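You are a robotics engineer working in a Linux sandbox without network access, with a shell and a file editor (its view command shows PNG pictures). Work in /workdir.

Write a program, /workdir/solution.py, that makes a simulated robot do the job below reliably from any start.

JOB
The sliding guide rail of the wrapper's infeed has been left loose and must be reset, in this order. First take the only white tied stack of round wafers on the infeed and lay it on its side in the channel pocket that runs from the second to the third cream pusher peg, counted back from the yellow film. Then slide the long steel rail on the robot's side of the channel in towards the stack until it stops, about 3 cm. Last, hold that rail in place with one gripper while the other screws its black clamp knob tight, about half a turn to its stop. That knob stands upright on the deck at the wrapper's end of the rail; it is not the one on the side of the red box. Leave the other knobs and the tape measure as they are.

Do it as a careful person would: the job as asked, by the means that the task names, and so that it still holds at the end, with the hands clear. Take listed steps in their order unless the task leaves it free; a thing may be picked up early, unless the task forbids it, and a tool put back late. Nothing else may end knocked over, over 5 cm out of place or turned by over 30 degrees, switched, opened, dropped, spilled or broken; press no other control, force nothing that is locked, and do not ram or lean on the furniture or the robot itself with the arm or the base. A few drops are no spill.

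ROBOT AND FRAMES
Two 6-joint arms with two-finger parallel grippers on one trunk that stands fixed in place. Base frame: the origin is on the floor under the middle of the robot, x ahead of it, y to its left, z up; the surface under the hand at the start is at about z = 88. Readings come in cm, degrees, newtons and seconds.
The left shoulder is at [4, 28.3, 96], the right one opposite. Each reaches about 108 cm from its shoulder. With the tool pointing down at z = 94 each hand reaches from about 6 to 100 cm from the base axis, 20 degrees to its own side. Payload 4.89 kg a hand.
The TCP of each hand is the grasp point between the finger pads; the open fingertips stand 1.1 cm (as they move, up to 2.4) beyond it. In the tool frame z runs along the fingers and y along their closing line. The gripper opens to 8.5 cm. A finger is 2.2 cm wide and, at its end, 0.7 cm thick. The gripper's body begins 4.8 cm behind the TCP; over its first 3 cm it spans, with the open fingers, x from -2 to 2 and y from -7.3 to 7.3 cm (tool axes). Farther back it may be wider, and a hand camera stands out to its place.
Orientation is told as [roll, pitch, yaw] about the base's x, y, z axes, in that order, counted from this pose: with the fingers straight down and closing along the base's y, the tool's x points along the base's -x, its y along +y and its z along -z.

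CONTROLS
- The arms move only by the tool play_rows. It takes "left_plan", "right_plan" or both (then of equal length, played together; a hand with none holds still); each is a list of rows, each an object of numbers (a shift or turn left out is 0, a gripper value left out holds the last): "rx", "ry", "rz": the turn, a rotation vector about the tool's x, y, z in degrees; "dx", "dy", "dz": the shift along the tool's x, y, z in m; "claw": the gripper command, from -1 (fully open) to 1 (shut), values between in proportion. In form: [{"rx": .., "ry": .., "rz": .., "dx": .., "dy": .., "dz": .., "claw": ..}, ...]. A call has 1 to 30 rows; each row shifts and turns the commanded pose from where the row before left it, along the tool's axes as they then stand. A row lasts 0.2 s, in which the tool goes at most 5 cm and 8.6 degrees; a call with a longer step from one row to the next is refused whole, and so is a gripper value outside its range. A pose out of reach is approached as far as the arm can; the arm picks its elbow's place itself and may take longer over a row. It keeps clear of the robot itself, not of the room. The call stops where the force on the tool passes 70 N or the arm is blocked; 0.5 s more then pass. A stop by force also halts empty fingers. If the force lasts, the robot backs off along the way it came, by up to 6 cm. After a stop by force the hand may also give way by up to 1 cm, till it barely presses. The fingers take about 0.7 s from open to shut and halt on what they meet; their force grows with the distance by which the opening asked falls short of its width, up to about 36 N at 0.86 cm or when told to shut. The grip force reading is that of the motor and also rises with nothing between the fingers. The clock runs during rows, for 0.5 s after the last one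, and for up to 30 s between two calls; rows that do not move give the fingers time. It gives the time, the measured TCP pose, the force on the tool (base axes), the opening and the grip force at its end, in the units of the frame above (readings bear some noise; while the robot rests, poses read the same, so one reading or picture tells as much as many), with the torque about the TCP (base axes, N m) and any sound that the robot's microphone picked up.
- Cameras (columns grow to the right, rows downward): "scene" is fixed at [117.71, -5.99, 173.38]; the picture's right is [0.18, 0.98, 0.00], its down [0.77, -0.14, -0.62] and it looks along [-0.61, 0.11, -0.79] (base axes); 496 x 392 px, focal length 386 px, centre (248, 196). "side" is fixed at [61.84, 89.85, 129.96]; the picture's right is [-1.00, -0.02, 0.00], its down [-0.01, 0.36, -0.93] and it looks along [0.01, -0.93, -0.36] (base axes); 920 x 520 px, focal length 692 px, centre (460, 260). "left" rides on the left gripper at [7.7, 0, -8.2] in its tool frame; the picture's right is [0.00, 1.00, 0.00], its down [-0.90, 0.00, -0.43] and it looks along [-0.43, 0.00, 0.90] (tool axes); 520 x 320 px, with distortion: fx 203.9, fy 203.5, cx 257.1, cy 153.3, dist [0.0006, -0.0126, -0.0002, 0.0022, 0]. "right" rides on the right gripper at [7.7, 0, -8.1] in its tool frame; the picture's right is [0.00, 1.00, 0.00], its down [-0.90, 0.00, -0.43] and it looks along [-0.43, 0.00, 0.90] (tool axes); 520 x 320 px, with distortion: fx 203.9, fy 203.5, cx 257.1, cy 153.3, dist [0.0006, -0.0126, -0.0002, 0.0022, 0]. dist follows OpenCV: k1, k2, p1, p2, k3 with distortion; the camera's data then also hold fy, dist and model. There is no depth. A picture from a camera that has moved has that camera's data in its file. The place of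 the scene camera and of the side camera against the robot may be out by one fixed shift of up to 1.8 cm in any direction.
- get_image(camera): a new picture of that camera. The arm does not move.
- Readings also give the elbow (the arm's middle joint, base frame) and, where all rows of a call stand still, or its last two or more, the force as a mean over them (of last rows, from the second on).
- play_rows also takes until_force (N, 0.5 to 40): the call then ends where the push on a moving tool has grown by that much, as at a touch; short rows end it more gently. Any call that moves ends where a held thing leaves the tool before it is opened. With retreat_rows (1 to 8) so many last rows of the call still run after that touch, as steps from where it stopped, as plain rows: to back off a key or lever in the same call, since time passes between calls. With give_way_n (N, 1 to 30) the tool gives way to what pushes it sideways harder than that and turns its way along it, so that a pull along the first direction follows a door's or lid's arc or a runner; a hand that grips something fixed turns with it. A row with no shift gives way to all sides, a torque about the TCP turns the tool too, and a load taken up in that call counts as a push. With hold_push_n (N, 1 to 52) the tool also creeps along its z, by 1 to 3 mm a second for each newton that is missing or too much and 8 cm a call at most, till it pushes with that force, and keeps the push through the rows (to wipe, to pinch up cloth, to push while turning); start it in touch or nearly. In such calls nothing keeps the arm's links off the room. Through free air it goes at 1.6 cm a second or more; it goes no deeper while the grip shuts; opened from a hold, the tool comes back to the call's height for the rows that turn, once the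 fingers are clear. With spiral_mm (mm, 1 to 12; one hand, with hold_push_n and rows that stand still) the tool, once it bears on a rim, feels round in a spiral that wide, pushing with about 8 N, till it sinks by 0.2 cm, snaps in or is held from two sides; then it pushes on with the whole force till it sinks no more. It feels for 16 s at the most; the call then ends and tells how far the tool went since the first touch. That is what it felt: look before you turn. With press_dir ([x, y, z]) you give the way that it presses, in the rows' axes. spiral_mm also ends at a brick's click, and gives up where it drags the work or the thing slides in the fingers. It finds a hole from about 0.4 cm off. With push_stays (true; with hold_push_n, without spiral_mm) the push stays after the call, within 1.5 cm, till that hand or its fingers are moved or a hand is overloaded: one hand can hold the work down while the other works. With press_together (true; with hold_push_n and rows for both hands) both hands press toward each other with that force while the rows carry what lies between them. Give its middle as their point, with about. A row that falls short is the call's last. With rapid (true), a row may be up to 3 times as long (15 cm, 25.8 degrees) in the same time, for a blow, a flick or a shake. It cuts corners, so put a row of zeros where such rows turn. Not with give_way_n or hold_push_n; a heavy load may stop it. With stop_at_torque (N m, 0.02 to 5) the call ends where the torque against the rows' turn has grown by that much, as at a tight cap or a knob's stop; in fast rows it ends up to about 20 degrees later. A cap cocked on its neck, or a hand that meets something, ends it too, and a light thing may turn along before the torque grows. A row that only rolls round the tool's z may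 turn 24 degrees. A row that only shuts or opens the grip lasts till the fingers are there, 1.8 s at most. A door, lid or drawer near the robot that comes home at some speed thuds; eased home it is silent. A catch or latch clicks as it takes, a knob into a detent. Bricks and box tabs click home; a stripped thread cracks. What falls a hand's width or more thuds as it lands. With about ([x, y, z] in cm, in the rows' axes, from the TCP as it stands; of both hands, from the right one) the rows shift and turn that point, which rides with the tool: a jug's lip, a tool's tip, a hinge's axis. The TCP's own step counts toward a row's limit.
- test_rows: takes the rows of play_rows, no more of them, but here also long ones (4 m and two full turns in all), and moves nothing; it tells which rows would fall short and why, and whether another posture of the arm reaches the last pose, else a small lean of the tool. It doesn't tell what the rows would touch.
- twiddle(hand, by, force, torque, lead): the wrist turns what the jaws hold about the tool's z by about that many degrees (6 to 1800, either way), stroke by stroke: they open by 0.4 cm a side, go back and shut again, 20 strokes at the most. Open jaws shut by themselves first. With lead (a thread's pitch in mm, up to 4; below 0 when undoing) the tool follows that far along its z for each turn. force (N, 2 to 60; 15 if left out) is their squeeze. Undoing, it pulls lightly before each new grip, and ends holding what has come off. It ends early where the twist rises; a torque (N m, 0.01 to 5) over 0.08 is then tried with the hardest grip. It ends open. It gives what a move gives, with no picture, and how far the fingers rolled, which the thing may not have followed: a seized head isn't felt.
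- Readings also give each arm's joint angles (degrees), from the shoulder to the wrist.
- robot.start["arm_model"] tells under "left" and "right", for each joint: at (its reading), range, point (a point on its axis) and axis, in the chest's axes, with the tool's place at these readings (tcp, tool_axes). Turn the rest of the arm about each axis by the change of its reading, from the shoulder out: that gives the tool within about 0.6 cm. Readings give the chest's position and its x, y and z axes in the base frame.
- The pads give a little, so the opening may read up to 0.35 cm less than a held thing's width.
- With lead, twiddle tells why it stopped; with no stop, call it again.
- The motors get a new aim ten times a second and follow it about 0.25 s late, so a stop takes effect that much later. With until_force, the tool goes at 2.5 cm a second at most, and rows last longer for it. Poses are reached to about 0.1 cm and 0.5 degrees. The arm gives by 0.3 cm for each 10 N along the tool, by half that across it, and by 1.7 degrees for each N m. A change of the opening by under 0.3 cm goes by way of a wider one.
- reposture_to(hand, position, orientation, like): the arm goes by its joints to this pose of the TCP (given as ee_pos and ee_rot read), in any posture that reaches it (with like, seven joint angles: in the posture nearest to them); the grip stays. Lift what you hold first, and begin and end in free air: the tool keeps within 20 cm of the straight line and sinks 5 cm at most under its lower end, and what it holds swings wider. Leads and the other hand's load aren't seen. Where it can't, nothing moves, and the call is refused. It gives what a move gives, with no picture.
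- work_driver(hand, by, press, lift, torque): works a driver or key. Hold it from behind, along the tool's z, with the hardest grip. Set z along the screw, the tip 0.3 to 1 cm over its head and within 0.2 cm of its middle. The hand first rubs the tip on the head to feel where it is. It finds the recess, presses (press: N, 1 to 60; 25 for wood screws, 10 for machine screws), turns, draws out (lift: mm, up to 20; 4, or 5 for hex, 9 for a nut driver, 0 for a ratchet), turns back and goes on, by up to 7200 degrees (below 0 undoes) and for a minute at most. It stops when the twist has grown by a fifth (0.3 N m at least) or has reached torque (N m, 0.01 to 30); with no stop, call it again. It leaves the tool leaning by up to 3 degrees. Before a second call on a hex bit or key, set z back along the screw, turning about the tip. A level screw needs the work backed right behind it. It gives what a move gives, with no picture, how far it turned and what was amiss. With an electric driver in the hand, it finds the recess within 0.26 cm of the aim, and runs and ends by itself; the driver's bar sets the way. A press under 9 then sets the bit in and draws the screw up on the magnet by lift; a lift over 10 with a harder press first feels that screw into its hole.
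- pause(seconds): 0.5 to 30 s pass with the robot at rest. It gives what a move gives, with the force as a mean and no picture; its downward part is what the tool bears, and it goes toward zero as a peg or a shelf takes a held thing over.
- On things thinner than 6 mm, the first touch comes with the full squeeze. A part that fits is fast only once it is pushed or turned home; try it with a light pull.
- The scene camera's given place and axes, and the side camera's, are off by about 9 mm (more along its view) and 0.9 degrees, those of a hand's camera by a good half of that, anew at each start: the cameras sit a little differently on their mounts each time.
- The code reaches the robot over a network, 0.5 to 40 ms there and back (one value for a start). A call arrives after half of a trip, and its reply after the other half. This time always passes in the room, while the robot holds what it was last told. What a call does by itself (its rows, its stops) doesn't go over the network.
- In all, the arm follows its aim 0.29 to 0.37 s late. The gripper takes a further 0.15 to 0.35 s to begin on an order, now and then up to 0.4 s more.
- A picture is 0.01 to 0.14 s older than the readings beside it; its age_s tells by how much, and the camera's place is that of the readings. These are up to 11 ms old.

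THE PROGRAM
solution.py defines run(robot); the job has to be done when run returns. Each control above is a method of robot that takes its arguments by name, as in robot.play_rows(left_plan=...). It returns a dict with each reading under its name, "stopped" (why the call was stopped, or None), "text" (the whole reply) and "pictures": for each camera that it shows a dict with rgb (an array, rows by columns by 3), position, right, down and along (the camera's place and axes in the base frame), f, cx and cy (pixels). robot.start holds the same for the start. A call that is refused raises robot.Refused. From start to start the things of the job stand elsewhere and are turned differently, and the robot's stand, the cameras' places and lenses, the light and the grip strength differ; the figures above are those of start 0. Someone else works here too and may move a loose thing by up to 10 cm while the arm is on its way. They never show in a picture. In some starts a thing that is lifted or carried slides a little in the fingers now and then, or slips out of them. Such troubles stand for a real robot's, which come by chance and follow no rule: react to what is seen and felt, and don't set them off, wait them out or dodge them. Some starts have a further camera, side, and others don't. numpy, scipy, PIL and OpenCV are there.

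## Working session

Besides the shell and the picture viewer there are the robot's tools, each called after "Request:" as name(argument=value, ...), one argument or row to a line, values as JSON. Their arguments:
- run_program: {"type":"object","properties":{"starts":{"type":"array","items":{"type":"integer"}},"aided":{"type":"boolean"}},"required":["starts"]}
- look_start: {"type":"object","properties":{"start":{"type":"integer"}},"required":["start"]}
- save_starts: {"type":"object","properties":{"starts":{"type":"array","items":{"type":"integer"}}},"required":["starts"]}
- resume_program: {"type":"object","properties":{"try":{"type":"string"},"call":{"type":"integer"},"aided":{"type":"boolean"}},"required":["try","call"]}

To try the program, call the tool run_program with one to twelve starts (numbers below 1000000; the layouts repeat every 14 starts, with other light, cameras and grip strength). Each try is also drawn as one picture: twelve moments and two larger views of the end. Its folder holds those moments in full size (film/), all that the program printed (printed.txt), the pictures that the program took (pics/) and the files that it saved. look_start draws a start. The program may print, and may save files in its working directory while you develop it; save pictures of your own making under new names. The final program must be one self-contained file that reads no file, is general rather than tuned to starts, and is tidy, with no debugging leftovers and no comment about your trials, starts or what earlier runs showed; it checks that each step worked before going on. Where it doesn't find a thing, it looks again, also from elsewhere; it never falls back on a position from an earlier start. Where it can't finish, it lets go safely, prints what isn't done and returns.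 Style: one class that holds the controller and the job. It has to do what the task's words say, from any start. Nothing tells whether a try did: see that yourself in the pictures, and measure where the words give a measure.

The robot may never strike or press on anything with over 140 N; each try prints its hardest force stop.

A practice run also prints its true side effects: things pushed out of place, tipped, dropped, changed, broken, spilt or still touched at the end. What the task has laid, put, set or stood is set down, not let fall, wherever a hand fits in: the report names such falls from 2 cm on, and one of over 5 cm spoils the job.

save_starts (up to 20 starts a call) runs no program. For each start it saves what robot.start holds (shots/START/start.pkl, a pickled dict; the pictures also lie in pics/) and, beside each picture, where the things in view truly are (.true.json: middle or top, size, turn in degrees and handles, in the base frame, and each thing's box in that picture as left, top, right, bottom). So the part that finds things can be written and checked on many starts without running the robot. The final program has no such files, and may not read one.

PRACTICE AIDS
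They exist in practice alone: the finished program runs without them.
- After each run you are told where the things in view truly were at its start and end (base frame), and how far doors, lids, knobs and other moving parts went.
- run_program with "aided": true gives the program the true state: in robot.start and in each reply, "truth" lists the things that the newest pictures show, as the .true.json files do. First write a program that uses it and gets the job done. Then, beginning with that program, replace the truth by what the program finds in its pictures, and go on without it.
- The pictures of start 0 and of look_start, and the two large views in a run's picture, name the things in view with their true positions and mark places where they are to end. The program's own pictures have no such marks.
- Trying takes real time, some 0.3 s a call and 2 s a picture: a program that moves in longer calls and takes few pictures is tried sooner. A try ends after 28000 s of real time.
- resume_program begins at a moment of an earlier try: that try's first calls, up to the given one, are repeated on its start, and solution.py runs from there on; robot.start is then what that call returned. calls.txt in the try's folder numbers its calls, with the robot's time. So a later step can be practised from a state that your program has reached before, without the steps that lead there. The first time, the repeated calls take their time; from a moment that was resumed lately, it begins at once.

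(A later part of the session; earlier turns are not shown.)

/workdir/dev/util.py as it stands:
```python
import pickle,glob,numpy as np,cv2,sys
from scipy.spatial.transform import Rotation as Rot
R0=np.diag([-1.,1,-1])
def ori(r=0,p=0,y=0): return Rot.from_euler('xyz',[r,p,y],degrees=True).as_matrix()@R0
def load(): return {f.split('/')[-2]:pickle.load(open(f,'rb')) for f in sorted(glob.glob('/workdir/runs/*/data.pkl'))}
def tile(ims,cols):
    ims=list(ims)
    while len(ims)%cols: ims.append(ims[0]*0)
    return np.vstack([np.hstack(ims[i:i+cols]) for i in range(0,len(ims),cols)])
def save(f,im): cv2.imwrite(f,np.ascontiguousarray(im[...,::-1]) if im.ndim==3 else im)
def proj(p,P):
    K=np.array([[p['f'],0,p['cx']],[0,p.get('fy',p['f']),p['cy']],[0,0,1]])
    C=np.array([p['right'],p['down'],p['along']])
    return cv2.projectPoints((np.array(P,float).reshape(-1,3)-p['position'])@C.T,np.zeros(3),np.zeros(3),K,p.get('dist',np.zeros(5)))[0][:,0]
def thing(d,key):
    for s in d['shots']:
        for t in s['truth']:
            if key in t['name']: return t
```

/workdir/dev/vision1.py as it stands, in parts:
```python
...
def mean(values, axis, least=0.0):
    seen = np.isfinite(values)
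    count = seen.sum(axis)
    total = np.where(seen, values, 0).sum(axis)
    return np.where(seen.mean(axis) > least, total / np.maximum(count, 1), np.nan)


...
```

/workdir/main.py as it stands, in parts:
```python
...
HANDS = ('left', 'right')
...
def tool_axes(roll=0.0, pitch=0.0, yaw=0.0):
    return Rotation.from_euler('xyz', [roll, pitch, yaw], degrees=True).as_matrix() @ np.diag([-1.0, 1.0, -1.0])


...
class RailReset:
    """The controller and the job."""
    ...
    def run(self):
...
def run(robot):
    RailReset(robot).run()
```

```bash
cd /workdir
cat dev/off.py; cat dev/hooks.py; cat dev/mont.py; cat runs/025_start157/pics/052_left.json; cat runs/025_start157/pics/000_left.json; cat dev/evstack.py
```

```text
import sys,glob,pickle,importlib,numpy as np,cv2
sys.path[:0]=['/workdir','/workdir/dev']
from util import tile,save
import main as M
from main import *
np.set_printoptions(precision=2,suppress=True,linewidth=200)
class R: pass
def sets(pat='*'):
    for f in sorted(glob.glob('/workdir/runs/%s/data2.pkl'%pat)):
        d=pickle.load(open(f,'rb')); r=R(); r.start=d['start']; j=RailReset(r)
        T={}
        for s in [dict(truth=d['start'].get('truth',[]))]+d['shots']:
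            for t in s['truth']: T.setdefault(t['name'],t)
        if 'head clamp knob' not in T: continue
        k=T['head clamp knob']['centre']; j.xc,j.yk=k[0]+17.2,k[1]
        for h in HANDS: j.add_view(h,d['start']['pictures'][h])
        vs=[]
        for s in d['shots']:
            v=j.add_view(s['cam'],s['pic']); v.tag=s['tag']; v.truth={t['name']:t for t in s['truth']}; vs.append(v)
        keep=j.views; j.views=keep[:2]+[v for v in vs if 'survey' in v.tag]
        for h in HANDS: j.calibrate(h)
        j.views=keep
        for v in vs: j.add_layers(v)
        j.origin=np.array([j.xc,0,88.]); j.film=j.yk-18; j.pegs=j.yk-6+21.5*np.arange(8); j.rail_edge=-7.0; j.pocket=j.yk+26.3
        yield f.split('/')[-2],j,vs
def true_stack(j,v):
    t=v.truth.get('fanned tied wafer stack')
    return None if t is None else np.array([*j.to_deck(t['centre']),t['yaw'],0.])
def draw(j,v,st,col,im,k=1):
    R_=Rotation.from_euler('yz',[st[4],st[3]],degrees=True).as_matrix()
    a=np.linspace(0,2*np.pi,24)
    for e in (-4.5,4.5):
        P=st[:3]+np.c_[0*a+e,3.7*np.cos(a),3.7*np.sin(a)]@R_.T
        cv2.polylines(im,[((j.pixels(v,P)+.5)*k).round().astype(np.int32)],True,col,1)
def crop(j,v,st,fits,k=3,r=65):
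    im=cv2.resize(v.picture['rgb'],None,fx=k,fy=k,interpolation=cv2.INTER_CUBIC)
    for f,c in zip(fits,((0,255,0),(255,0,0))): draw(j,v,f,c,im,k)
    u=(j.pixels(v,st[:3])*k).astype(int); im=cv2.copyMakeBorder(im,r*k,r*k,r*k,r*k,0)
    return im[u[1]:u[1]+2*r*k,u[0]:u[0]+2*r*k]
def stack_cases(cls=None):
    r=R(); r.start=pickle.load(open('/workdir/shots/0/start.pkl','rb'))
    for c in pickle.load(open('/workdir/dev/stacks.pkl','rb')):
        j=(cls or RailReset)(r); j.origin=c['origin']; j.mounts[c['hand']]=c['mount']; j.hidden[c['hand']]=c['hidden']
        j.yk=c['yk']; j.film=j.yk-18; j.pegs=j.yk-6+21.5*np.arange(8); j.rail_edge=-7.0; j.pocket=j.yk+26.3
        v=j.add_layers(j.add_view(c['hand'],c['pic'])); v.tag=c['tag']
        yield c['n'],j,v,c['t']
def err(s,t):
    a=np.radians(t[3]); d=s[:2]-t[:2]
    return np.array([d@[-np.sin(a),np.cos(a)],d@[np.cos(a),np.sin(a)],half_turn(s[3]-t[3])])
_ALL=None
def alldata():
    global _ALL
    if _ALL is None: _ALL=pickle.load(open('/workdir/dev/all.pkl','rb'))
    return _ALL
_R=None
def job_for(d,cls=None):
    global _R
    if _R is None: _R=R(); _R.start=pickle.load(open('/workdir/shots/0/start.pkl','rb'))
    j=(cls or RailReset)(_R); j.xc,j.yk=d['xc'],d['yk']; j.mounts=dict(d['mounts']); j.hidden=dict(d['hidden'])
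    j.origin=np.array([j.xc,0,88.]); j.film=j.yk-18; j.pegs=j.yk-6+21.5*np.arange(8); j.rail_edge=-7.0; j.pocket=j.yk+26.3
    return j
def view_of(j,s,fx=None):
    pic=s['pic'] if fx is None else dict(s['pic'],rgb=fx(s['pic']['rgb']))
    v=j.add_layers(j.add_view(s['hand'],pic)); v.tag=s['tag']; v.truth=s['truth']; return v
def degrade(blur=0,gain=1,noise=0,cast=(1,1,1),seed=0):
    def fx(im):
        x=im.astype(np.float32)
        if blur: x=cv2.GaussianBlur(x,(0,0),blur)
        x=x*gain*np.array(cast)+np.random.default_rng(seed).normal(0,noise+1e-6,x.shape)
        return x.clip(0,255).round().astype(np.uint8)
    return fx


# ---- development hooks (never in the final file)
import inspect, pickle, time
np.set_printoptions(precision=2, suppress=True, linewidth=200)


class Spy:
    def __init__(self, robot, job):
        self._r, self.start, self.Refused, self.job = robot, robot.start, robot.Refused, job
        self.shots, self.log = [], open('log.txt', 'w')
        self.truth = {t['name']: t for t in robot.start.get('truth', [])}

    def __getattr__(self, name):
        def call(**kw):
            r = getattr(self._r, name)(**kw)
            tag = '/'.join(f.function for f in reversed(inspect.stack(0)[1:7]) if f.function not in ('run', '<listcomp>', 'call', 'traced', '<genexpr>', '<module>'))
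            if name == 'get_image':
                for t in r.get('truth', []):
                    self.truth[t['name']] = t
                self.shots.append(dict(tag=tag, cam=kw['camera'], pic=r['pictures'][kw['camera']], truth=r.get('truth', [])))
            elif name == 'test_rows':
                print(tag, r['text'][:200], file=self.log)
            else:
                hs = [h for h in HANDS if h + '_plan' in kw]
                print('%6.1f' % r['clock'], tag, {k: v for k, v in kw.items() if 'plan' not in k}, *['%s %s %s F%s T%s w%.2f g%.1f' % (h[0], r[h + '_ee_pos'], r[h + '_ee_rot'], r[h + '_contact_force'], r[h + '_wrist_torque'], r[h + '_grip_width'], r[h + '_gripper_force']) for h in (hs or HANDS)], r['stopped'] or '', 'OUT OF REACH' if 'out of reach' in r['text'] else '', file=self.log)
                if r['stopped']:
                    print('       TEXT', r['text'][:400].replace('\n', ' | '), file=self.log)
            self.log.flush()
            return r
        return call


def run(robot):
    spy = Spy(robot, None)
    job = RailReset(spy)

    def trace(name):
        f = getattr(job, name)
        def traced(*a, **k):
            t0 = time.process_time()
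            r = f(*a, **k)
            x = r
            if name == 'plan_grasp' and r:
                x = (r[0] - a[1][:3]) @ r[1], Rotation.from_matrix(r[1] @ np.diag([-1, 1, -1])).as_euler('xyz', degrees=True), r[2]
            if name == 'fit_stack':
                if inspect.stack(0)[1].function == 'pick_stack' and len(a[0]) == 1:
                    print('   => closer', r[0] - a[1], round(float(r[1]), 2), file=spy.log)
                return r
            if name in ('knob_in',):
                x = job.to_base([*r[0][:2], r[0][2] if name == 'fit_stack' else 0]), r[0][2:], round(float(r[1]), 2)
            if name in ('stack_in', 'find_stack'):
                t = spy.truth.get('fanned tied wafer stack')
                x = r[0], round(float(r[1]), 2) if name == 'stack_in' else '', 'TRUE', t and (job.to_deck(t['centre']), t['yaw'], t['tilt'])
            if name == 'pick_stack':
                t = spy.truth.get('fanned tied wafer stack')
                x = r, 'TRUE', t and (job.to_deck(t['centre']), t['yaw'], t['tilt'])
            if name == 'align_with_slot':
                x = r, job.origin, np.degrees(job.axes[1, 0])
            if name == 'path_to_level':
                x = ''
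            print('   =>', name, x, '(%.1fs)' % (time.process_time() - t0), file=spy.log)
            return r
        setattr(job, name, traced)
    for name in ('align_with_slot', 'film_mouth', 'find_pegs', 'find_rail_edge', 'stack_in', 'knob_from_above', 'knob_in', 'plan_grasp', 'pick_stack', 'nudge', 'fit_stack', 'path_to_level', 'in_pocket', 'stroke'):
        trace(name)
    try:
        job.run()
    finally:
        pickle.dump(dict(start=dict(robot.start), shots=spy.shots, mounts=job.mounts), open('data2.pkl', 'wb'))
        spy.log.close()
import sys,cv2,numpy as np
out=sys.argv[1]; cols=int(sys.argv[2]); sc=float(sys.argv[3]); fs=sys.argv[4:]
ims=[]
for f in fs:
    i=cv2.imread(f); 
    if ims: i=cv2.resize(i,ims[0].shape[1::-1],interpolation=cv2.INTER_CUBIC)
    else: i=cv2.resize(i,None,fx=sc,fy=sc,interpolation=cv2.INTER_CUBIC)
    cv2.putText(i,'/'.join(f.split('/')[-3:]),(3,12),0,0.45,(0,255,0),1); ims.append(i)
while len(ims)%cols: ims.append(ims[0]*0)
cv2.imwrite(out,np.vstack([np.hstack(ims[i:i+cols]) for i in range(0,len(ims),cols)]))
{"position": [69.94, 11.82, 115.13], "right": [0.0007, 1.0, -0.0002], "down": [0.9028, -0.0006, 0.43], "along": [0.43, -0.0005, -0.9028], "f": 203.9, "cx": 257.1, "cy": 153.3, "fy": 203.5, "dist": [0.0006, -0.0126, -0.0002, 0.0022, 0], "model": "radial", "age_s": 0.022}{"position": [43.34, 23.07, 128.99], "right": [0.0009, 1.0, 0.0002], "down": [0.9028, -0.0009, 0.4302], "along": [0.4302, -0.0002, -0.9028], "f": 203.9, "cx": 257.1, "cy": 153.3, "fy": 203.5, "dist": [0.0006, -0.0126, -0.0002, 0.0022, 0], "model": "radial", "age_s": 0.05}import sys,time; sys.path.insert(0,'/workdir/dev')
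from off import *
from multiprocessing import Pool
def kind(t,s): return 'flat' if abs(s[2]-3.7)<.15 and not (t['tilt']>60 and s[2]>3.85) else 'up' if t['tilt']>70 and s[2]<4.7 else 'prop'
def cases(pats,lo='009'):
    for i,d in enumerate(alldata()):
        if d['n']<lo: continue
        c=0
        for k,s in enumerate(d['shots']):
            if any(s['tag'].endswith(p) for p in pats):
                c+=1
                if c<=(6 if d['n']=='009_start15' else 99): yield i,k
def one(a):
    (i,k),blur=a; d=alldata()[i]; j=job_for(d); v=view_of(j,d['shots'][k],degrade(blur,noise=2) if blur else None)
    t=true_stack(j,v); t0=time.time(); st,sc=j.stack_in([v],j.ribbed_spots([v]))
    e=j.eye(v)
    return dict(n=d['n'],k=k,eye=e,t=t,kind=None if t is None else kind(v.truth['fanned tied wafer stack'],t),st=st,sc=sc,dt=time.time()-t0)
if __name__=='__main__':
    blur=float(sys.argv[1]); C=list(cases(sys.argv[2:])); alldata()
    with Pool(2) as P: res=P.map(one,[(c,blur) for c in C],1)
    pickle.dump(res,open('/tmp/evstack_%s.pkl'%sys.argv[1],'wb'))
```

```bash
cd /workdir && cat > dev/replay.py <<'E'
"""Replays an unaided try's pictures through the program with an ideal arm (no contacts)."""
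import sys,glob,json,time,os
sys.path[:0]=['/workdir','/workdir/dev']
import numpy as np,cv2
import main as M
from main import *
np.set_printoptions(precision=2,suppress=True,linewidth=200)
def load(f):
    p=json.load(open(f[:-4]+'.json')); p['rgb']=cv2.imread(f)[...,::-1].copy(); p['file']=f; return p
def tool_of(p,hand):
    A=np.array([p['right'],p['down'],p['along']])
    T=np.array([[0,1,0],[-0.9028,0,-0.43],[-0.43,0,0.9028]])
    R_=Rotation.from_matrix(A.T@T).as_matrix()
    return np.array(p['position'])-R_@CAM[hand],R_
CAM={}
class End(Exception): pass
class Fake:
    Refused=End
    def __init__(s,run,start=None):
        s.files=[f for f in sorted(glob.glob('/workdir/runs/%s/pics/*.png'%run)) if '/000_' not in f]
        import pickle
        s.start=pickle.load(open('/workdir/shots/%s/start.pkl'%run.split('start')[1],'rb'))
        s.start['pictures']={h:load('/workdir/runs/%s/pics/000_%s.png'%(run,h)) for h in HANDS}
        s.p={h:(np.array(s.start[h+'_ee_pos'],float),tool_axes(*s.start[h+'_ee_rot'])) for h in HANDS}
    def st(s):
        d=dict(stopped=None,text='every row is in reach')
        for h in HANDS:
            d[h+'_ee_pos']=s.p[h][0]; d[h+'_ee_rot']=Rotation.from_matrix(s.p[h][1]@np.diag([-1,1,-1.])).as_euler('xyz',degrees=True); d[h+'_grip_width']=8.5
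        return d
    def play_rows(s,**k):
        for h in HANDS:
            for r in k.get(h+'_plan',[]):
                p,R_=s.p[h]; s.p[h]=p+R_@[100*r.get(a,0) for a in('dx','dy','dz')],R_@Rotation.from_rotvec([r.get(a,0) for a in('rx','ry','rz')],degrees=True).as_matrix()
        return s.st()
    def pause(s,**k): return s.st()
    def test_rows(s,**k): return s.st()
    def get_image(s,camera):
        if not s.files: raise End('no more pictures')
        f=s.files.pop(0); p=load(f)
        want=s.p[camera][0]+s.p[camera][1]@[7.7,0,-8.15]
        print('  pic',os.path.basename(f),camera,np.array(p['position']),'' if np.linalg.norm(want-p['position'])<1.5 else 'WANTED %s'%want)
        if camera not in f: raise End('diverged')
        return dict(s.st(),pictures={camera:p})
def traced(job,names):
    for n in names:
        def mk(n,f):
            def g(*a,**k):
                r=f(*a,**k); print('   =>',n,r if n!='align_with_slot' else (r,job.origin,np.degrees(job.axes[1,0]))); return r
            return g
        setattr(job,n,mk(n,getattr(job,n)))
if __name__=='__main__':
    j=RailReset(Fake(sys.argv[1]))
    traced(j,('align_with_slot','film_mouth','find_pegs','find_rail_edge','stack_in','knob_from_above','ribbed_spots'))
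    j.run(); print(j.mounts)
E
```

```text
(no output)
```

Request:
save_starts(
  starts=[157,154],
)

```text
shots/157: start.pkl, pics/000_scene.true.json, pics/000_right.true.json, pics/000_left.true.json, pics/000_side.true.json
shots/154: start.pkl, pics/000_scene.true.json, pics/000_right.true.json, pics/000_left.true.json, pics/000_side.true.json
```

```bash
cd /workdir && python dev/replay.py 025_start157 2>&1 | cut -c1-220
```

```text
  pic 003_left.png left [ 50.24  31.9  124.04] 
  pic 004_right.png right [ 50.38  -7.83 124.06] 
  pic 008_left.png left [ 64.16  31.99 124.1 ] 
  pic 009_right.png right [ 64.53  -8.01 124.3 ] 
   => align_with_slot (False, array([ 0.,  0., 88.]), np.float64(0.0))
  pic 013_left.png left [ 74.37  31.99 123.88] 
  pic 014_right.png right [ 70.75  -7.98 124.11] WANTED [ 74.3   -8.   124.15]
   => align_with_slot (True, array([85.,  0., 88.]), np.float64(0.0))
  pic 018_right.png right [ 57.66  -6.69 120.16] 
   => film_mouth -52.0
  pic 021_right.png right [ 66.67  -4.56 120.04] 
   => film_mouth -52.0
  pic 025_left.png left [ 70.4   38.93 115.34] 
  pic 026_right.png right [ 70.47  -6.1  115.31] 
  pic 029_left.png left [ 70.48  19.07 114.92] 
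  pic 030_right.png right [ 70.34 -25.92 115.3 ] 
   => align_with_slot (True, array([84.92,  0.  , 88.  ]), np.float64(-2.220446049250313e-16))
   => find_pegs [-40.92 -19.5    1.92  23.34  44.76  66.18  87.6  109.02]
   => find_rail_edge -6.9999999999998685
   => ribbed_spots [array([  7. , -21. ,   6.5]), array([ 12. , -36. ,   6.5])]
  pic 034_right.png right [ 63.34 -26.86 111.11] 
  pic 037_right.png right [ 62.86 -34.21 108.11] 
   => knob_from_above [-17.14 -35.07 -21.09]
  pic 042_right.png right [ 70.28 -19.6  115.26] 
   => ribbed_spots [array([ 12. , -29. ,   6.5]), array([  5. , -15. ,   6.5])]
   => stack_in (array([  9.65, -27.4 ,   3.7 , -41.25,   0.  ]), np.float64(0.28797314444761984))
  pic 047_right.png right [ 70.21  -9.54 115.24] 
   => ribbed_spots [array([ 5. , -6. ,  6.5]), array([12. ,  0. ,  6.5])]
   => stack_in (array([ 11.15,  -1.48,   3.7 , -84.25,   0.  ]), np.float64(0.16582978083137367))
  pic 052_left.png left [ 69.94  11.82 115.13] 
   => ribbed_spots [array([ 10. , -19. ,   6.5]), array([-2. ,  0. ,  6.5])]
   => stack_in (array([  6.05, -21.65,   4.83, -45.5 ,  26.5 ]), np.float64(0.3505832201195793))
  pic 058_right.png right [ 74.49 -23.39 111.22] 
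  pic 062_right.png right [ 74.31 -15.46 111.14] 
   => stack_in (array([  6.3, -23.5,   7.7,  29.5,  12. ]), np.float64(0.30225349287632275))
  pic 067_left.png left [ 70.45  33.63 115.18] 
   => ribbed_spots [array([-2. , 23. ,  6.5]), array([-2. , 62. ,  6.5])]
   => stack_in (array([-3.72, 63.5 ,  3.7 , 63.  ,  0.  ]), np.float64(0.25304386563297737))
  pic 072_left.png left [ 70.11  54.54 115.04] 
   => ribbed_spots [array([-2. , 66. ,  6.5]), array([-2. , 71. ,  6.5])]
   => stack_in (array([ -1.07,  48.68,   3.89,   0.  , -90.  ]), np.float64(0.23367530666665745))
  pic 077_left.png left [ 70.38  75.83 115.41] 
   => ribbed_spots [array([-2. , 66. ,  6.5]), array([-5. , 57. ,  6.5])]
   => stack_in (array([ -7.85,  55.15,   6.33, -64.  ,  40.  ]), np.float64(0.4081441128691959))
  pic 083_left.png left [ 68.24  51.04 110.93] 
  pic 087_left.png left [ 68.34  59.12 111.04] 
   => stack_in (array([ -5.77,  51.  ,   3.7 , -25.75,   0.  ]), np.float64(0.06982453239267679))
  pic 092_right.png right [ 56.17  -9.41 115.28] 
   => ribbed_spots [array([ 12. , -25. ,   6.5]), array([ 12. , -20. ,   6.5])]
   => stack_in (array([  7.95, -22.1 ,   4.51,   3.  , -43.75]), np.float64(0.5479412464470769))
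  pic 098_right.png right [ 74.3  -23.36 111.03] 
  pic 102_right.png right [ 74.37 -15.47 111.28] 
   => stack_in (array([  7.25, -26.25,   6.33,  -2.5 ,  34.  ]), np.float64(0.42538138282275695))
  pic 107_left.png left [ 56.04  12.11 115.25] 
   => ribbed_spots [array([  9. , -34. ,   6.5]), array([ -6. , -16. ,   6.5])]
   => stack_in (array([ -9.25, -15.85,   9.7 ,  -5.5 , -20.25]), np.float64(0.22459232367378995))
  pic 112_left.png left [ 56.21  33.25 114.93] 
   => ribbed_spots [array([-6. , -4. ,  6.5]), array([-5. , 71. ,  6.5])]
   => stack_in (array([ -7.57,  -5.83,   3.7 , -21.25,   0.  ]), np.float64(0.11232412108869345))
  pic 117_left.png left [ 56.3   54.38 114.98] 
   => ribbed_spots [array([-19. ,  51. ,   6.5]), array([-16. ,  45. ,   6.5])]
   => stack_in (array([ -3.  ,  64.12,   3.8 ,   0.  , -90.  ]), np.float64(0.1171448655850419))
  pic 122_left.png left [ 56.12  76.13 115.01] 
   => ribbed_spots [array([-25. ,  73. ,   6.5]), array([-30. ,  73. ,   6.5])]
   => stack_in (array([-30.8 ,  73.2 ,   3.7 ,  75.75,   0.  ]), np.float64(0.07232483001244584))
Stopped: the wafer stack was not found.
Not done: laying the stack in its pocket, sliding the rail in, tightening the knob, the last check.
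{'left': array([-0.39, -0.05, -0.71, -0.11, -0.03, -0.18]), 'right': array([-0.38,  0.19,  1.24, -0.03,  0.18, -0.1 ])}
```

```bash
cd /workdir && P=runs/025_start157/pics; python dev/mont.py /tmp/m.png 2 1.5 $P/025_left.png $P/067_left.png $P/083_left.png $P/112_left.png
```

```text
(no output)
```

View /tmp/m.png

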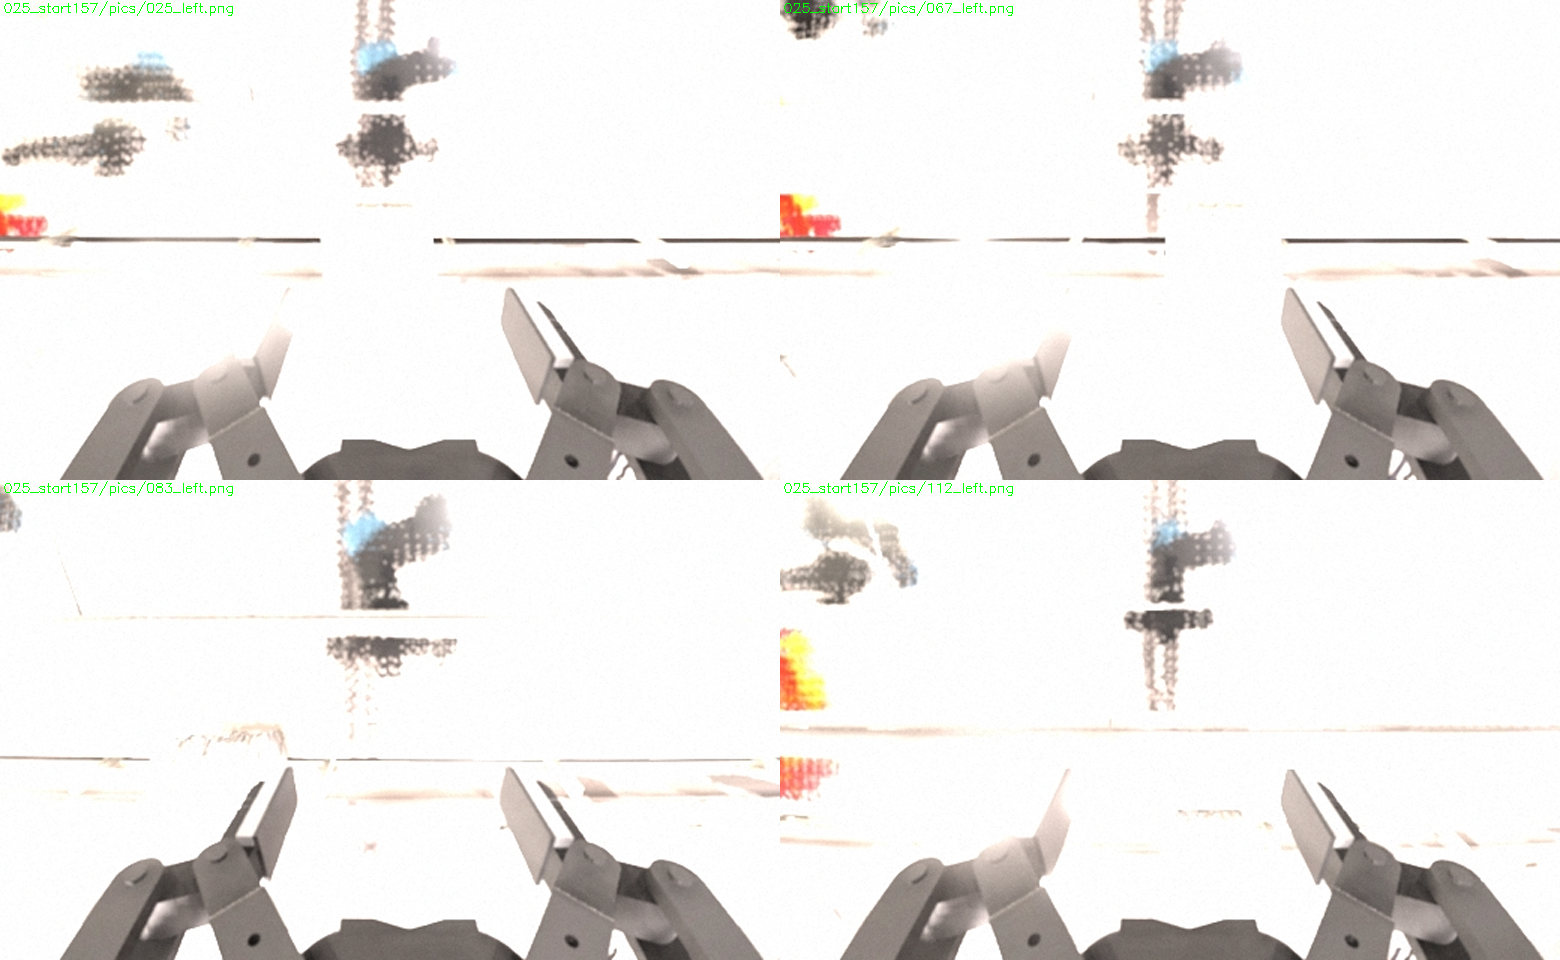

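```bash
cd /workdir && P=runs/025_start157/pics; python dev/mont.py /tmp/m.png 3 1 $P/000_left.png $P/003_left.png $P/013_left.png $P/000_right.png $P/004_right.png $P/026_right.png $P/000_scene.png $P/000_side.png $P/058_right.png
python - <<'E'
import glob,cv2,numpy as np,os
seen={}
for d in sorted(glob.glob('/workdir/runs/*_start*')):
    s=int(d.split('start')[1])
    seen[s]=d if len(glob.glob(d+'/pics/*.png'))>8 else seen.get(s)
for s,d in sorted(seen.items()):
    if not d: continue
    out=[]
    for c in('left','right'):
        fs=sorted(glob.glob(d+'/pics/*_%s.png'%c))
        ims=[cv2.imread(f,0) for f in fs[:12]]
        out.append('%s start med %3d  later med %3d sat %.2f'%(c,np.median(ims[0]),np.median(ims[1:]),np.mean(np.array(ims[1:])>245)))
    m=[int(o.split('later med')[1].split()[0]) for o in out]
    if max(m)>150 or min(m)<60: print(s,*out)
print(len(seen))
E
```

```text
157 left start med 254  later med 254 sat 0.81 right start med 104  later med 107 sat 0.04
101
```

View /tmp/m.png

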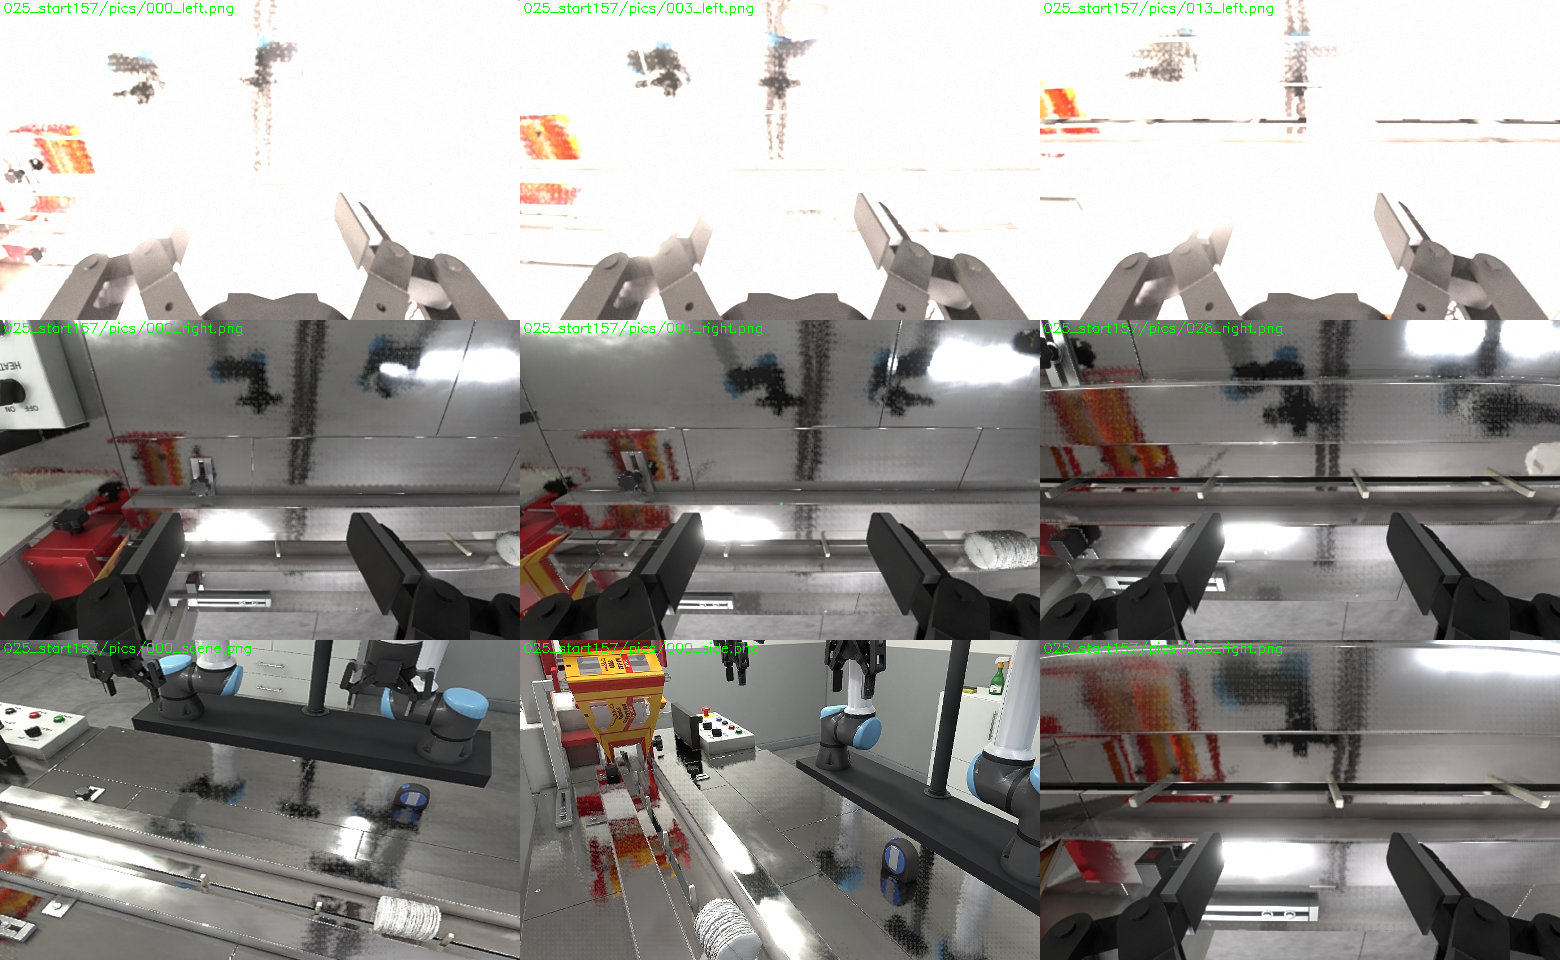

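Request:
save_starts(
  starts=[5000,5001,5002,5003,5004,5005,5006,5007,5008,5009,5010,5011,5012,5013,5014,5015,5016,5017,5018,5019],
)

```text
shots/5000: start.pkl, pics/000_scene.true.json, pics/000_right.true.json, pics/000_left.true.json, pics/000_side.true.json
shots/5001: start.pkl, pics/000_scene.true.json, pics/000_right.true.json, pics/000_left.true.json, pics/000_side.true.json
shots/5002: start.pkl, pics/000_scene.true.json, pics/000_right.true.json, pics/000_left.true.json, pics/000_side.true.json
shots/5003: start.pkl, pics/000_scene.true.json, pics/000_right.true.json, pics/000_left.true.json, pics/000_side.true.json
shots/5004: start.pkl, pics/000_scene.true.json, pics/000_right.true.json, pics/000_left.true.json, pics/000_side.true.json
shots/5005: start.pkl, pics/000_scene.true.json, pics/000_right.true.json, pics/000_left.true.json, pics/000_side.true.json
shots/5006: start.pkl, pics/000_scene.true.json, pics/000_right.true.json, pics/000_left.true.json, pics/000_side.true.json
shots/5007: start.pkl, pics/000_scene.true.json, pics/000_right.true.json, pics/000_left.true.json, pics/000_side.true.json
shots/5008: start.pkl, pics/000_scene.true.json, pics/000_right.true.json, pics/000_left.true.json, pics/000_side.true.json
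shots/5009: start.pkl, pics/000_scene.true.json, pics/000_right.true.json, pics/000_left.true.json, pics/000_side.true.json
shots/5010: start.pkl, pics/000_scene.true.json, pics/000_right.true.json, pics/000_left.true.json, pics/000_side.true.json
shots/5011: start.pkl, pics/000_scene.true.json, pics/000_right.true.json, pics/000_left.true.json, pics/000_side.true.json
shots/5012: start.pkl, pics/000_scene.true.json, pics/000_right.true.json, pics/000_left.true.json, pics/000_side.true.json
shots/5013: start.pkl, pics/000_scene.true.json, pics/000_right.true.json, pics/000_left.true.json, pics/000_side.true.json
shots/5014: start.pkl, pics/000_scene.true.json, pics/000_right.true.json, pics/000_left.true.json, pics/000_side.true.json
shots/5015: start.pkl, pics/000_scene.true.json, pics/000_right.true.json, pics/000_left.true.json, pics/000_side.true.json
shots/5016: start.pkl, pics/000_scene.true.json, pics/000_right.true.json, pics/000_left.true.json, pics/000_side.true.json
shots/5017: start.pkl, pics/000_scene.true.json, pics/000_right.true.json, pics/000_left.true.json, pics/000_side.true.json
shots/5018: start.pkl, pics/000_scene.true.json, pics/000_right.true.json, pics/000_left.true.json, pics/000_side.true.json
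shots/5019: start.pkl, pics/000_scene.true.json, pics/000_right.true.json, pics/000_left.true.json, pics/000_side.true.json
```

Request:
save_starts(
  starts=[5020,5021,5022,5023,5024,5025,5026,5027,5028,5029,5030,5031,5032,5033,5034,5035,5036,5037,5038,5039],
)

```text
shots/5020: start.pkl, pics/000_scene.true.json, pics/000_right.true.json, pics/000_left.true.json, pics/000_side.true.json
shots/5021: start.pkl, pics/000_scene.true.json, pics/000_right.true.json, pics/000_left.true.json, pics/000_side.true.json
shots/5022: start.pkl, pics/000_scene.true.json, pics/000_right.true.json, pics/000_left.true.json, pics/000_side.true.json
shots/5023: start.pkl, pics/000_scene.true.json, pics/000_right.true.json, pics/000_left.true.json, pics/000_side.true.json
shots/5024: start.pkl, pics/000_scene.true.json, pics/000_right.true.json, pics/000_left.true.json, pics/000_side.true.json
shots/5025: start.pkl, pics/000_scene.true.json, pics/000_right.true.json, pics/000_left.true.json, pics/000_side.true.json
shots/5026: start.pkl, pics/000_scene.true.json, pics/000_right.true.json, pics/000_left.true.json, pics/000_side.true.json
shots/5027: start.pkl, pics/000_scene.true.json, pics/000_right.true.json, pics/000_left.true.json, pics/000_side.true.json
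shots/5028: start.pkl, pics/000_scene.true.json, pics/000_right.true.json, pics/000_left.true.json, pics/000_side.true.json
shots/5029: start.pkl, pics/000_scene.true.json, pics/000_right.true.json, pics/000_left.true.json, pics/000_side.true.json
shots/5030: start.pkl, pics/000_scene.true.json, pics/000_right.true.json, pics/000_left.true.json, pics/000_side.true.json
shots/5031: start.pkl, pics/000_scene.true.json, pics/000_right.true.json, pics/000_left.true.json, pics/000_side.true.json
shots/5032: start.pkl, pics/000_scene.true.json, pics/000_right.true.json, pics/000_left.true.json, pics/000_side.true.json
shots/5033: start.pkl, pics/000_scene.true.json, pics/000_right.true.json, pics/000_left.true.json, pics/000_side.true.json
shots/5034: start.pkl, pics/000_scene.true.json, pics/000_right.true.json, pics/000_left.true.json, pics/000_side.true.json
shots/5035: start.pkl, pics/000_scene.true.json, pics/000_right.true.json, pics/000_left.true.json, pics/000_side.true.json
shots/5036: start.pkl, pics/000_scene.true.json, pics/000_right.true.json, pics/000_left.true.json, pics/000_side.true.json
shots/5037: start.pkl, pics/000_scene.true.json, pics/000_right.true.json, pics/000_left.true.json, pics/000_side.true.json
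shots/5038: start.pkl, pics/000_scene.true.json, pics/000_right.true.json, pics/000_left.true.json, pics/000_side.true.json
shots/5039: start.pkl, pics/000_scene.true.json, pics/000_right.true.json, pics/000_left.true.json, pics/000_side.true.json
```

Request:
save_starts(
  starts=[5040,5041,5042,5043,5044,5045,5046,5047,5048,5049,5050,5051,5052,5053,5054,5055,5056,5057,5058,5059],
)

```text
shots/5040: start.pkl, pics/000_scene.true.json, pics/000_right.true.json, pics/000_left.true.json, pics/000_side.true.json
shots/5041: start.pkl, pics/000_scene.true.json, pics/000_right.true.json, pics/000_left.true.json, pics/000_side.true.json
shots/5042: start.pkl, pics/000_scene.true.json, pics/000_right.true.json, pics/000_left.true.json, pics/000_side.true.json
shots/5043: start.pkl, pics/000_scene.true.json, pics/000_right.true.json, pics/000_left.true.json, pics/000_side.true.json
shots/5044: start.pkl, pics/000_scene.true.json, pics/000_right.true.json, pics/000_left.true.json, pics/000_side.true.json
shots/5045: start.pkl, pics/000_scene.true.json, pics/000_right.true.json, pics/000_left.true.json, pics/000_side.true.json
shots/5046: start.pkl, pics/000_scene.true.json, pics/000_right.true.json, pics/000_left.true.json, pics/000_side.true.json
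shots/5047: start.pkl, pics/000_scene.true.json, pics/000_right.true.json, pics/000_left.true.json, pics/000_side.true.json
shots/5048: start.pkl, pics/000_scene.true.json, pics/000_right.true.json, pics/000_left.true.json, pics/000_side.true.json
shots/5049: start.pkl, pics/000_scene.true.json, pics/000_right.true.json, pics/000_left.true.json, pics/000_side.true.json
shots/5050: start.pkl, pics/000_scene.true.json, pics/000_right.true.json, pics/000_left.true.json, pics/000_side.true.json
shots/5051: start.pkl, pics/000_scene.true.json, pics/000_right.true.json, pics/000_left.true.json, pics/000_side.true.json
shots/5052: start.pkl, pics/000_scene.true.json, pics/000_right.true.json, pics/000_left.true.json, pics/000_side.true.json
shots/5053: start.pkl, pics/000_scene.true.json, pics/000_right.true.json, pics/000_left.true.json, pics/000_side.true.json
shots/5054: start.pkl, pics/000_scene.true.json, pics/000_right.true.json, pics/000_left.true.json, pics/000_side.true.json
shots/5055: start.pkl, pics/000_scene.true.json, pics/000_right.true.json, pics/000_left.true.json, pics/000_side.true.json
shots/5056: start.pkl, pics/000_scene.true.json, pics/000_right.true.json, pics/000_left.true.json, pics/000_side.true.json
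shots/5057: start.pkl, pics/000_scene.true.json, pics/000_right.true.json, pics/000_left.true.json, pics/000_side.true.json
shots/5058: start.pkl, pics/000_scene.true.json, pics/000_right.true.json, pics/000_left.true.json, pics/000_side.true.json
shots/5059: start.pkl, pics/000_scene.true.json, pics/000_right.true.json, pics/000_left.true.json, pics/000_side.true.json
```

Request:
save_starts(
  starts=[5060,5061,5062,5063,5064,5065,5066,5067,5068,5069,5070,5071,5072,5073,5074,5075,5076,5077,5078,5079],
)

```text
shots/5060: start.pkl, pics/000_scene.true.json, pics/000_right.true.json, pics/000_left.true.json, pics/000_side.true.json
shots/5061: start.pkl, pics/000_scene.true.json, pics/000_right.true.json, pics/000_left.true.json, pics/000_side.true.json
shots/5062: start.pkl, pics/000_scene.true.json, pics/000_right.true.json, pics/000_left.true.json, pics/000_side.true.json
shots/5063: start.pkl, pics/000_scene.true.json, pics/000_right.true.json, pics/000_left.true.json, pics/000_side.true.json
shots/5064: start.pkl, pics/000_scene.true.json, pics/000_right.true.json, pics/000_left.true.json, pics/000_side.true.json
shots/5065: start.pkl, pics/000_scene.true.json, pics/000_right.true.json, pics/000_left.true.json, pics/000_side.true.json
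shots/5066: start.pkl, pics/000_scene.true.json, pics/000_right.true.json, pics/000_left.true.json, pics/000_side.true.json
shots/5067: start.pkl, pics/000_scene.true.json, pics/000_right.true.json, pics/000_left.true.json, pics/000_side.true.json
shots/5068: start.pkl, pics/000_scene.true.json, pics/000_right.true.json, pics/000_left.true.json, pics/000_side.true.json
shots/5069: start.pkl, pics/000_scene.true.json, pics/000_right.true.json, pics/000_left.true.json, pics/000_side.true.json
shots/5070: start.pkl, pics/000_scene.true.json, pics/000_right.true.json, pics/000_left.true.json, pics/000_side.true.json
shots/5071: start.pkl, pics/000_scene.true.json, pics/000_right.true.json, pics/000_left.true.json, pics/000_side.true.json
shots/5072: start.pkl, pics/000_scene.true.json, pics/000_right.true.json, pics/000_left.true.json, pics/000_side.true.json
shots/5073: start.pkl, pics/000_scene.true.json, pics/000_right.true.json, pics/000_left.true.json, pics/000_side.true.json
shots/5074: start.pkl, pics/000_scene.true.json, pics/000_right.true.json, pics/000_left.true.json, pics/000_side.true.json
shots/5075: start.pkl, pics/000_scene.true.json, pics/000_right.true.json, pics/000_left.true.json, pics/000_side.true.json
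shots/5076: start.pkl, pics/000_scene.true.json, pics/000_right.true.json, pics/000_left.true.json, pics/000_side.true.json
shots/5077: start.pkl, pics/000_scene.true.json, pics/000_right.true.json, pics/000_left.true.json, pics/000_side.true.json
shots/5078: start.pkl, pics/000_scene.true.json, pics/000_right.true.json, pics/000_left.true.json, pics/000_side.true.json
shots/5079: start.pkl, pics/000_scene.true.json, pics/000_right.true.json, pics/000_left.true.json, pics/000_side.true.json
```

Request:
save_starts(
  starts=[5080,5081,5082,5083,5084,5085,5086,5087,5088,5089,5090,5091,5092,5093,5094,5095,5096,5097,5098,5099],
)

```text
shots/5080: start.pkl, pics/000_scene.true.json, pics/000_right.true.json, pics/000_left.true.json, pics/000_side.true.json
shots/5081: start.pkl, pics/000_scene.true.json, pics/000_right.true.json, pics/000_left.true.json, pics/000_side.true.json
shots/5082: start.pkl, pics/000_scene.true.json, pics/000_right.true.json, pics/000_left.true.json, pics/000_side.true.json
shots/5083: start.pkl, pics/000_scene.true.json, pics/000_right.true.json, pics/000_left.true.json, pics/000_side.true.json
shots/5084: start.pkl, pics/000_scene.true.json, pics/000_right.true.json, pics/000_left.true.json, pics/000_side.true.json
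shots/5085: start.pkl, pics/000_scene.true.json, pics/000_right.true.json, pics/000_left.true.json, pics/000_side.true.json
shots/5086: start.pkl, pics/000_scene.true.json, pics/000_right.true.json, pics/000_left.true.json, pics/000_side.true.json
shots/5087: start.pkl, pics/000_scene.true.json, pics/000_right.true.json, pics/000_left.true.json, pics/000_side.true.json
shots/5088: start.pkl, pics/000_scene.true.json, pics/000_right.true.json, pics/000_left.true.json, pics/000_side.true.json
shots/5089: start.pkl, pics/000_scene.true.json, pics/000_right.true.json, pics/000_left.true.json, pics/000_side.true.json
shots/5090: start.pkl, pics/000_scene.true.json, pics/000_right.true.json, pics/000_left.true.json, pics/000_side.true.json
shots/5091: start.pkl, pics/000_scene.true.json, pics/000_right.true.json, pics/000_left.true.json, pics/000_side.true.json
shots/5092: start.pkl, pics/000_scene.true.json, pics/000_right.true.json, pics/000_left.true.json, pics/000_side.true.json
shots/5093: start.pkl, pics/000_scene.true.json, pics/000_right.true.json, pics/000_left.true.json, pics/000_side.true.json
shots/5094: start.pkl, pics/000_scene.true.json, pics/000_right.true.json, pics/000_left.true.json, pics/000_side.true.json
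shots/5095: start.pkl, pics/000_scene.true.json, pics/000_right.true.json, pics/000_left.true.json, pics/000_side.true.json
shots/5096: start.pkl, pics/000_scene.true.json, pics/000_right.true.json, pics/000_left.true.json, pics/000_side.true.json
shots/5097: start.pkl, pics/000_scene.true.json, pics/000_right.true.json, pics/000_left.true.json, pics/000_side.true.json
shots/5098: start.pkl, pics/000_scene.true.json, pics/000_right.true.json, pics/000_left.true.json, pics/000_side.true.json
shots/5099: start.pkl, pics/000_scene.true.json, pics/000_right.true.json, pics/000_left.true.json, pics/000_side.true.json
```

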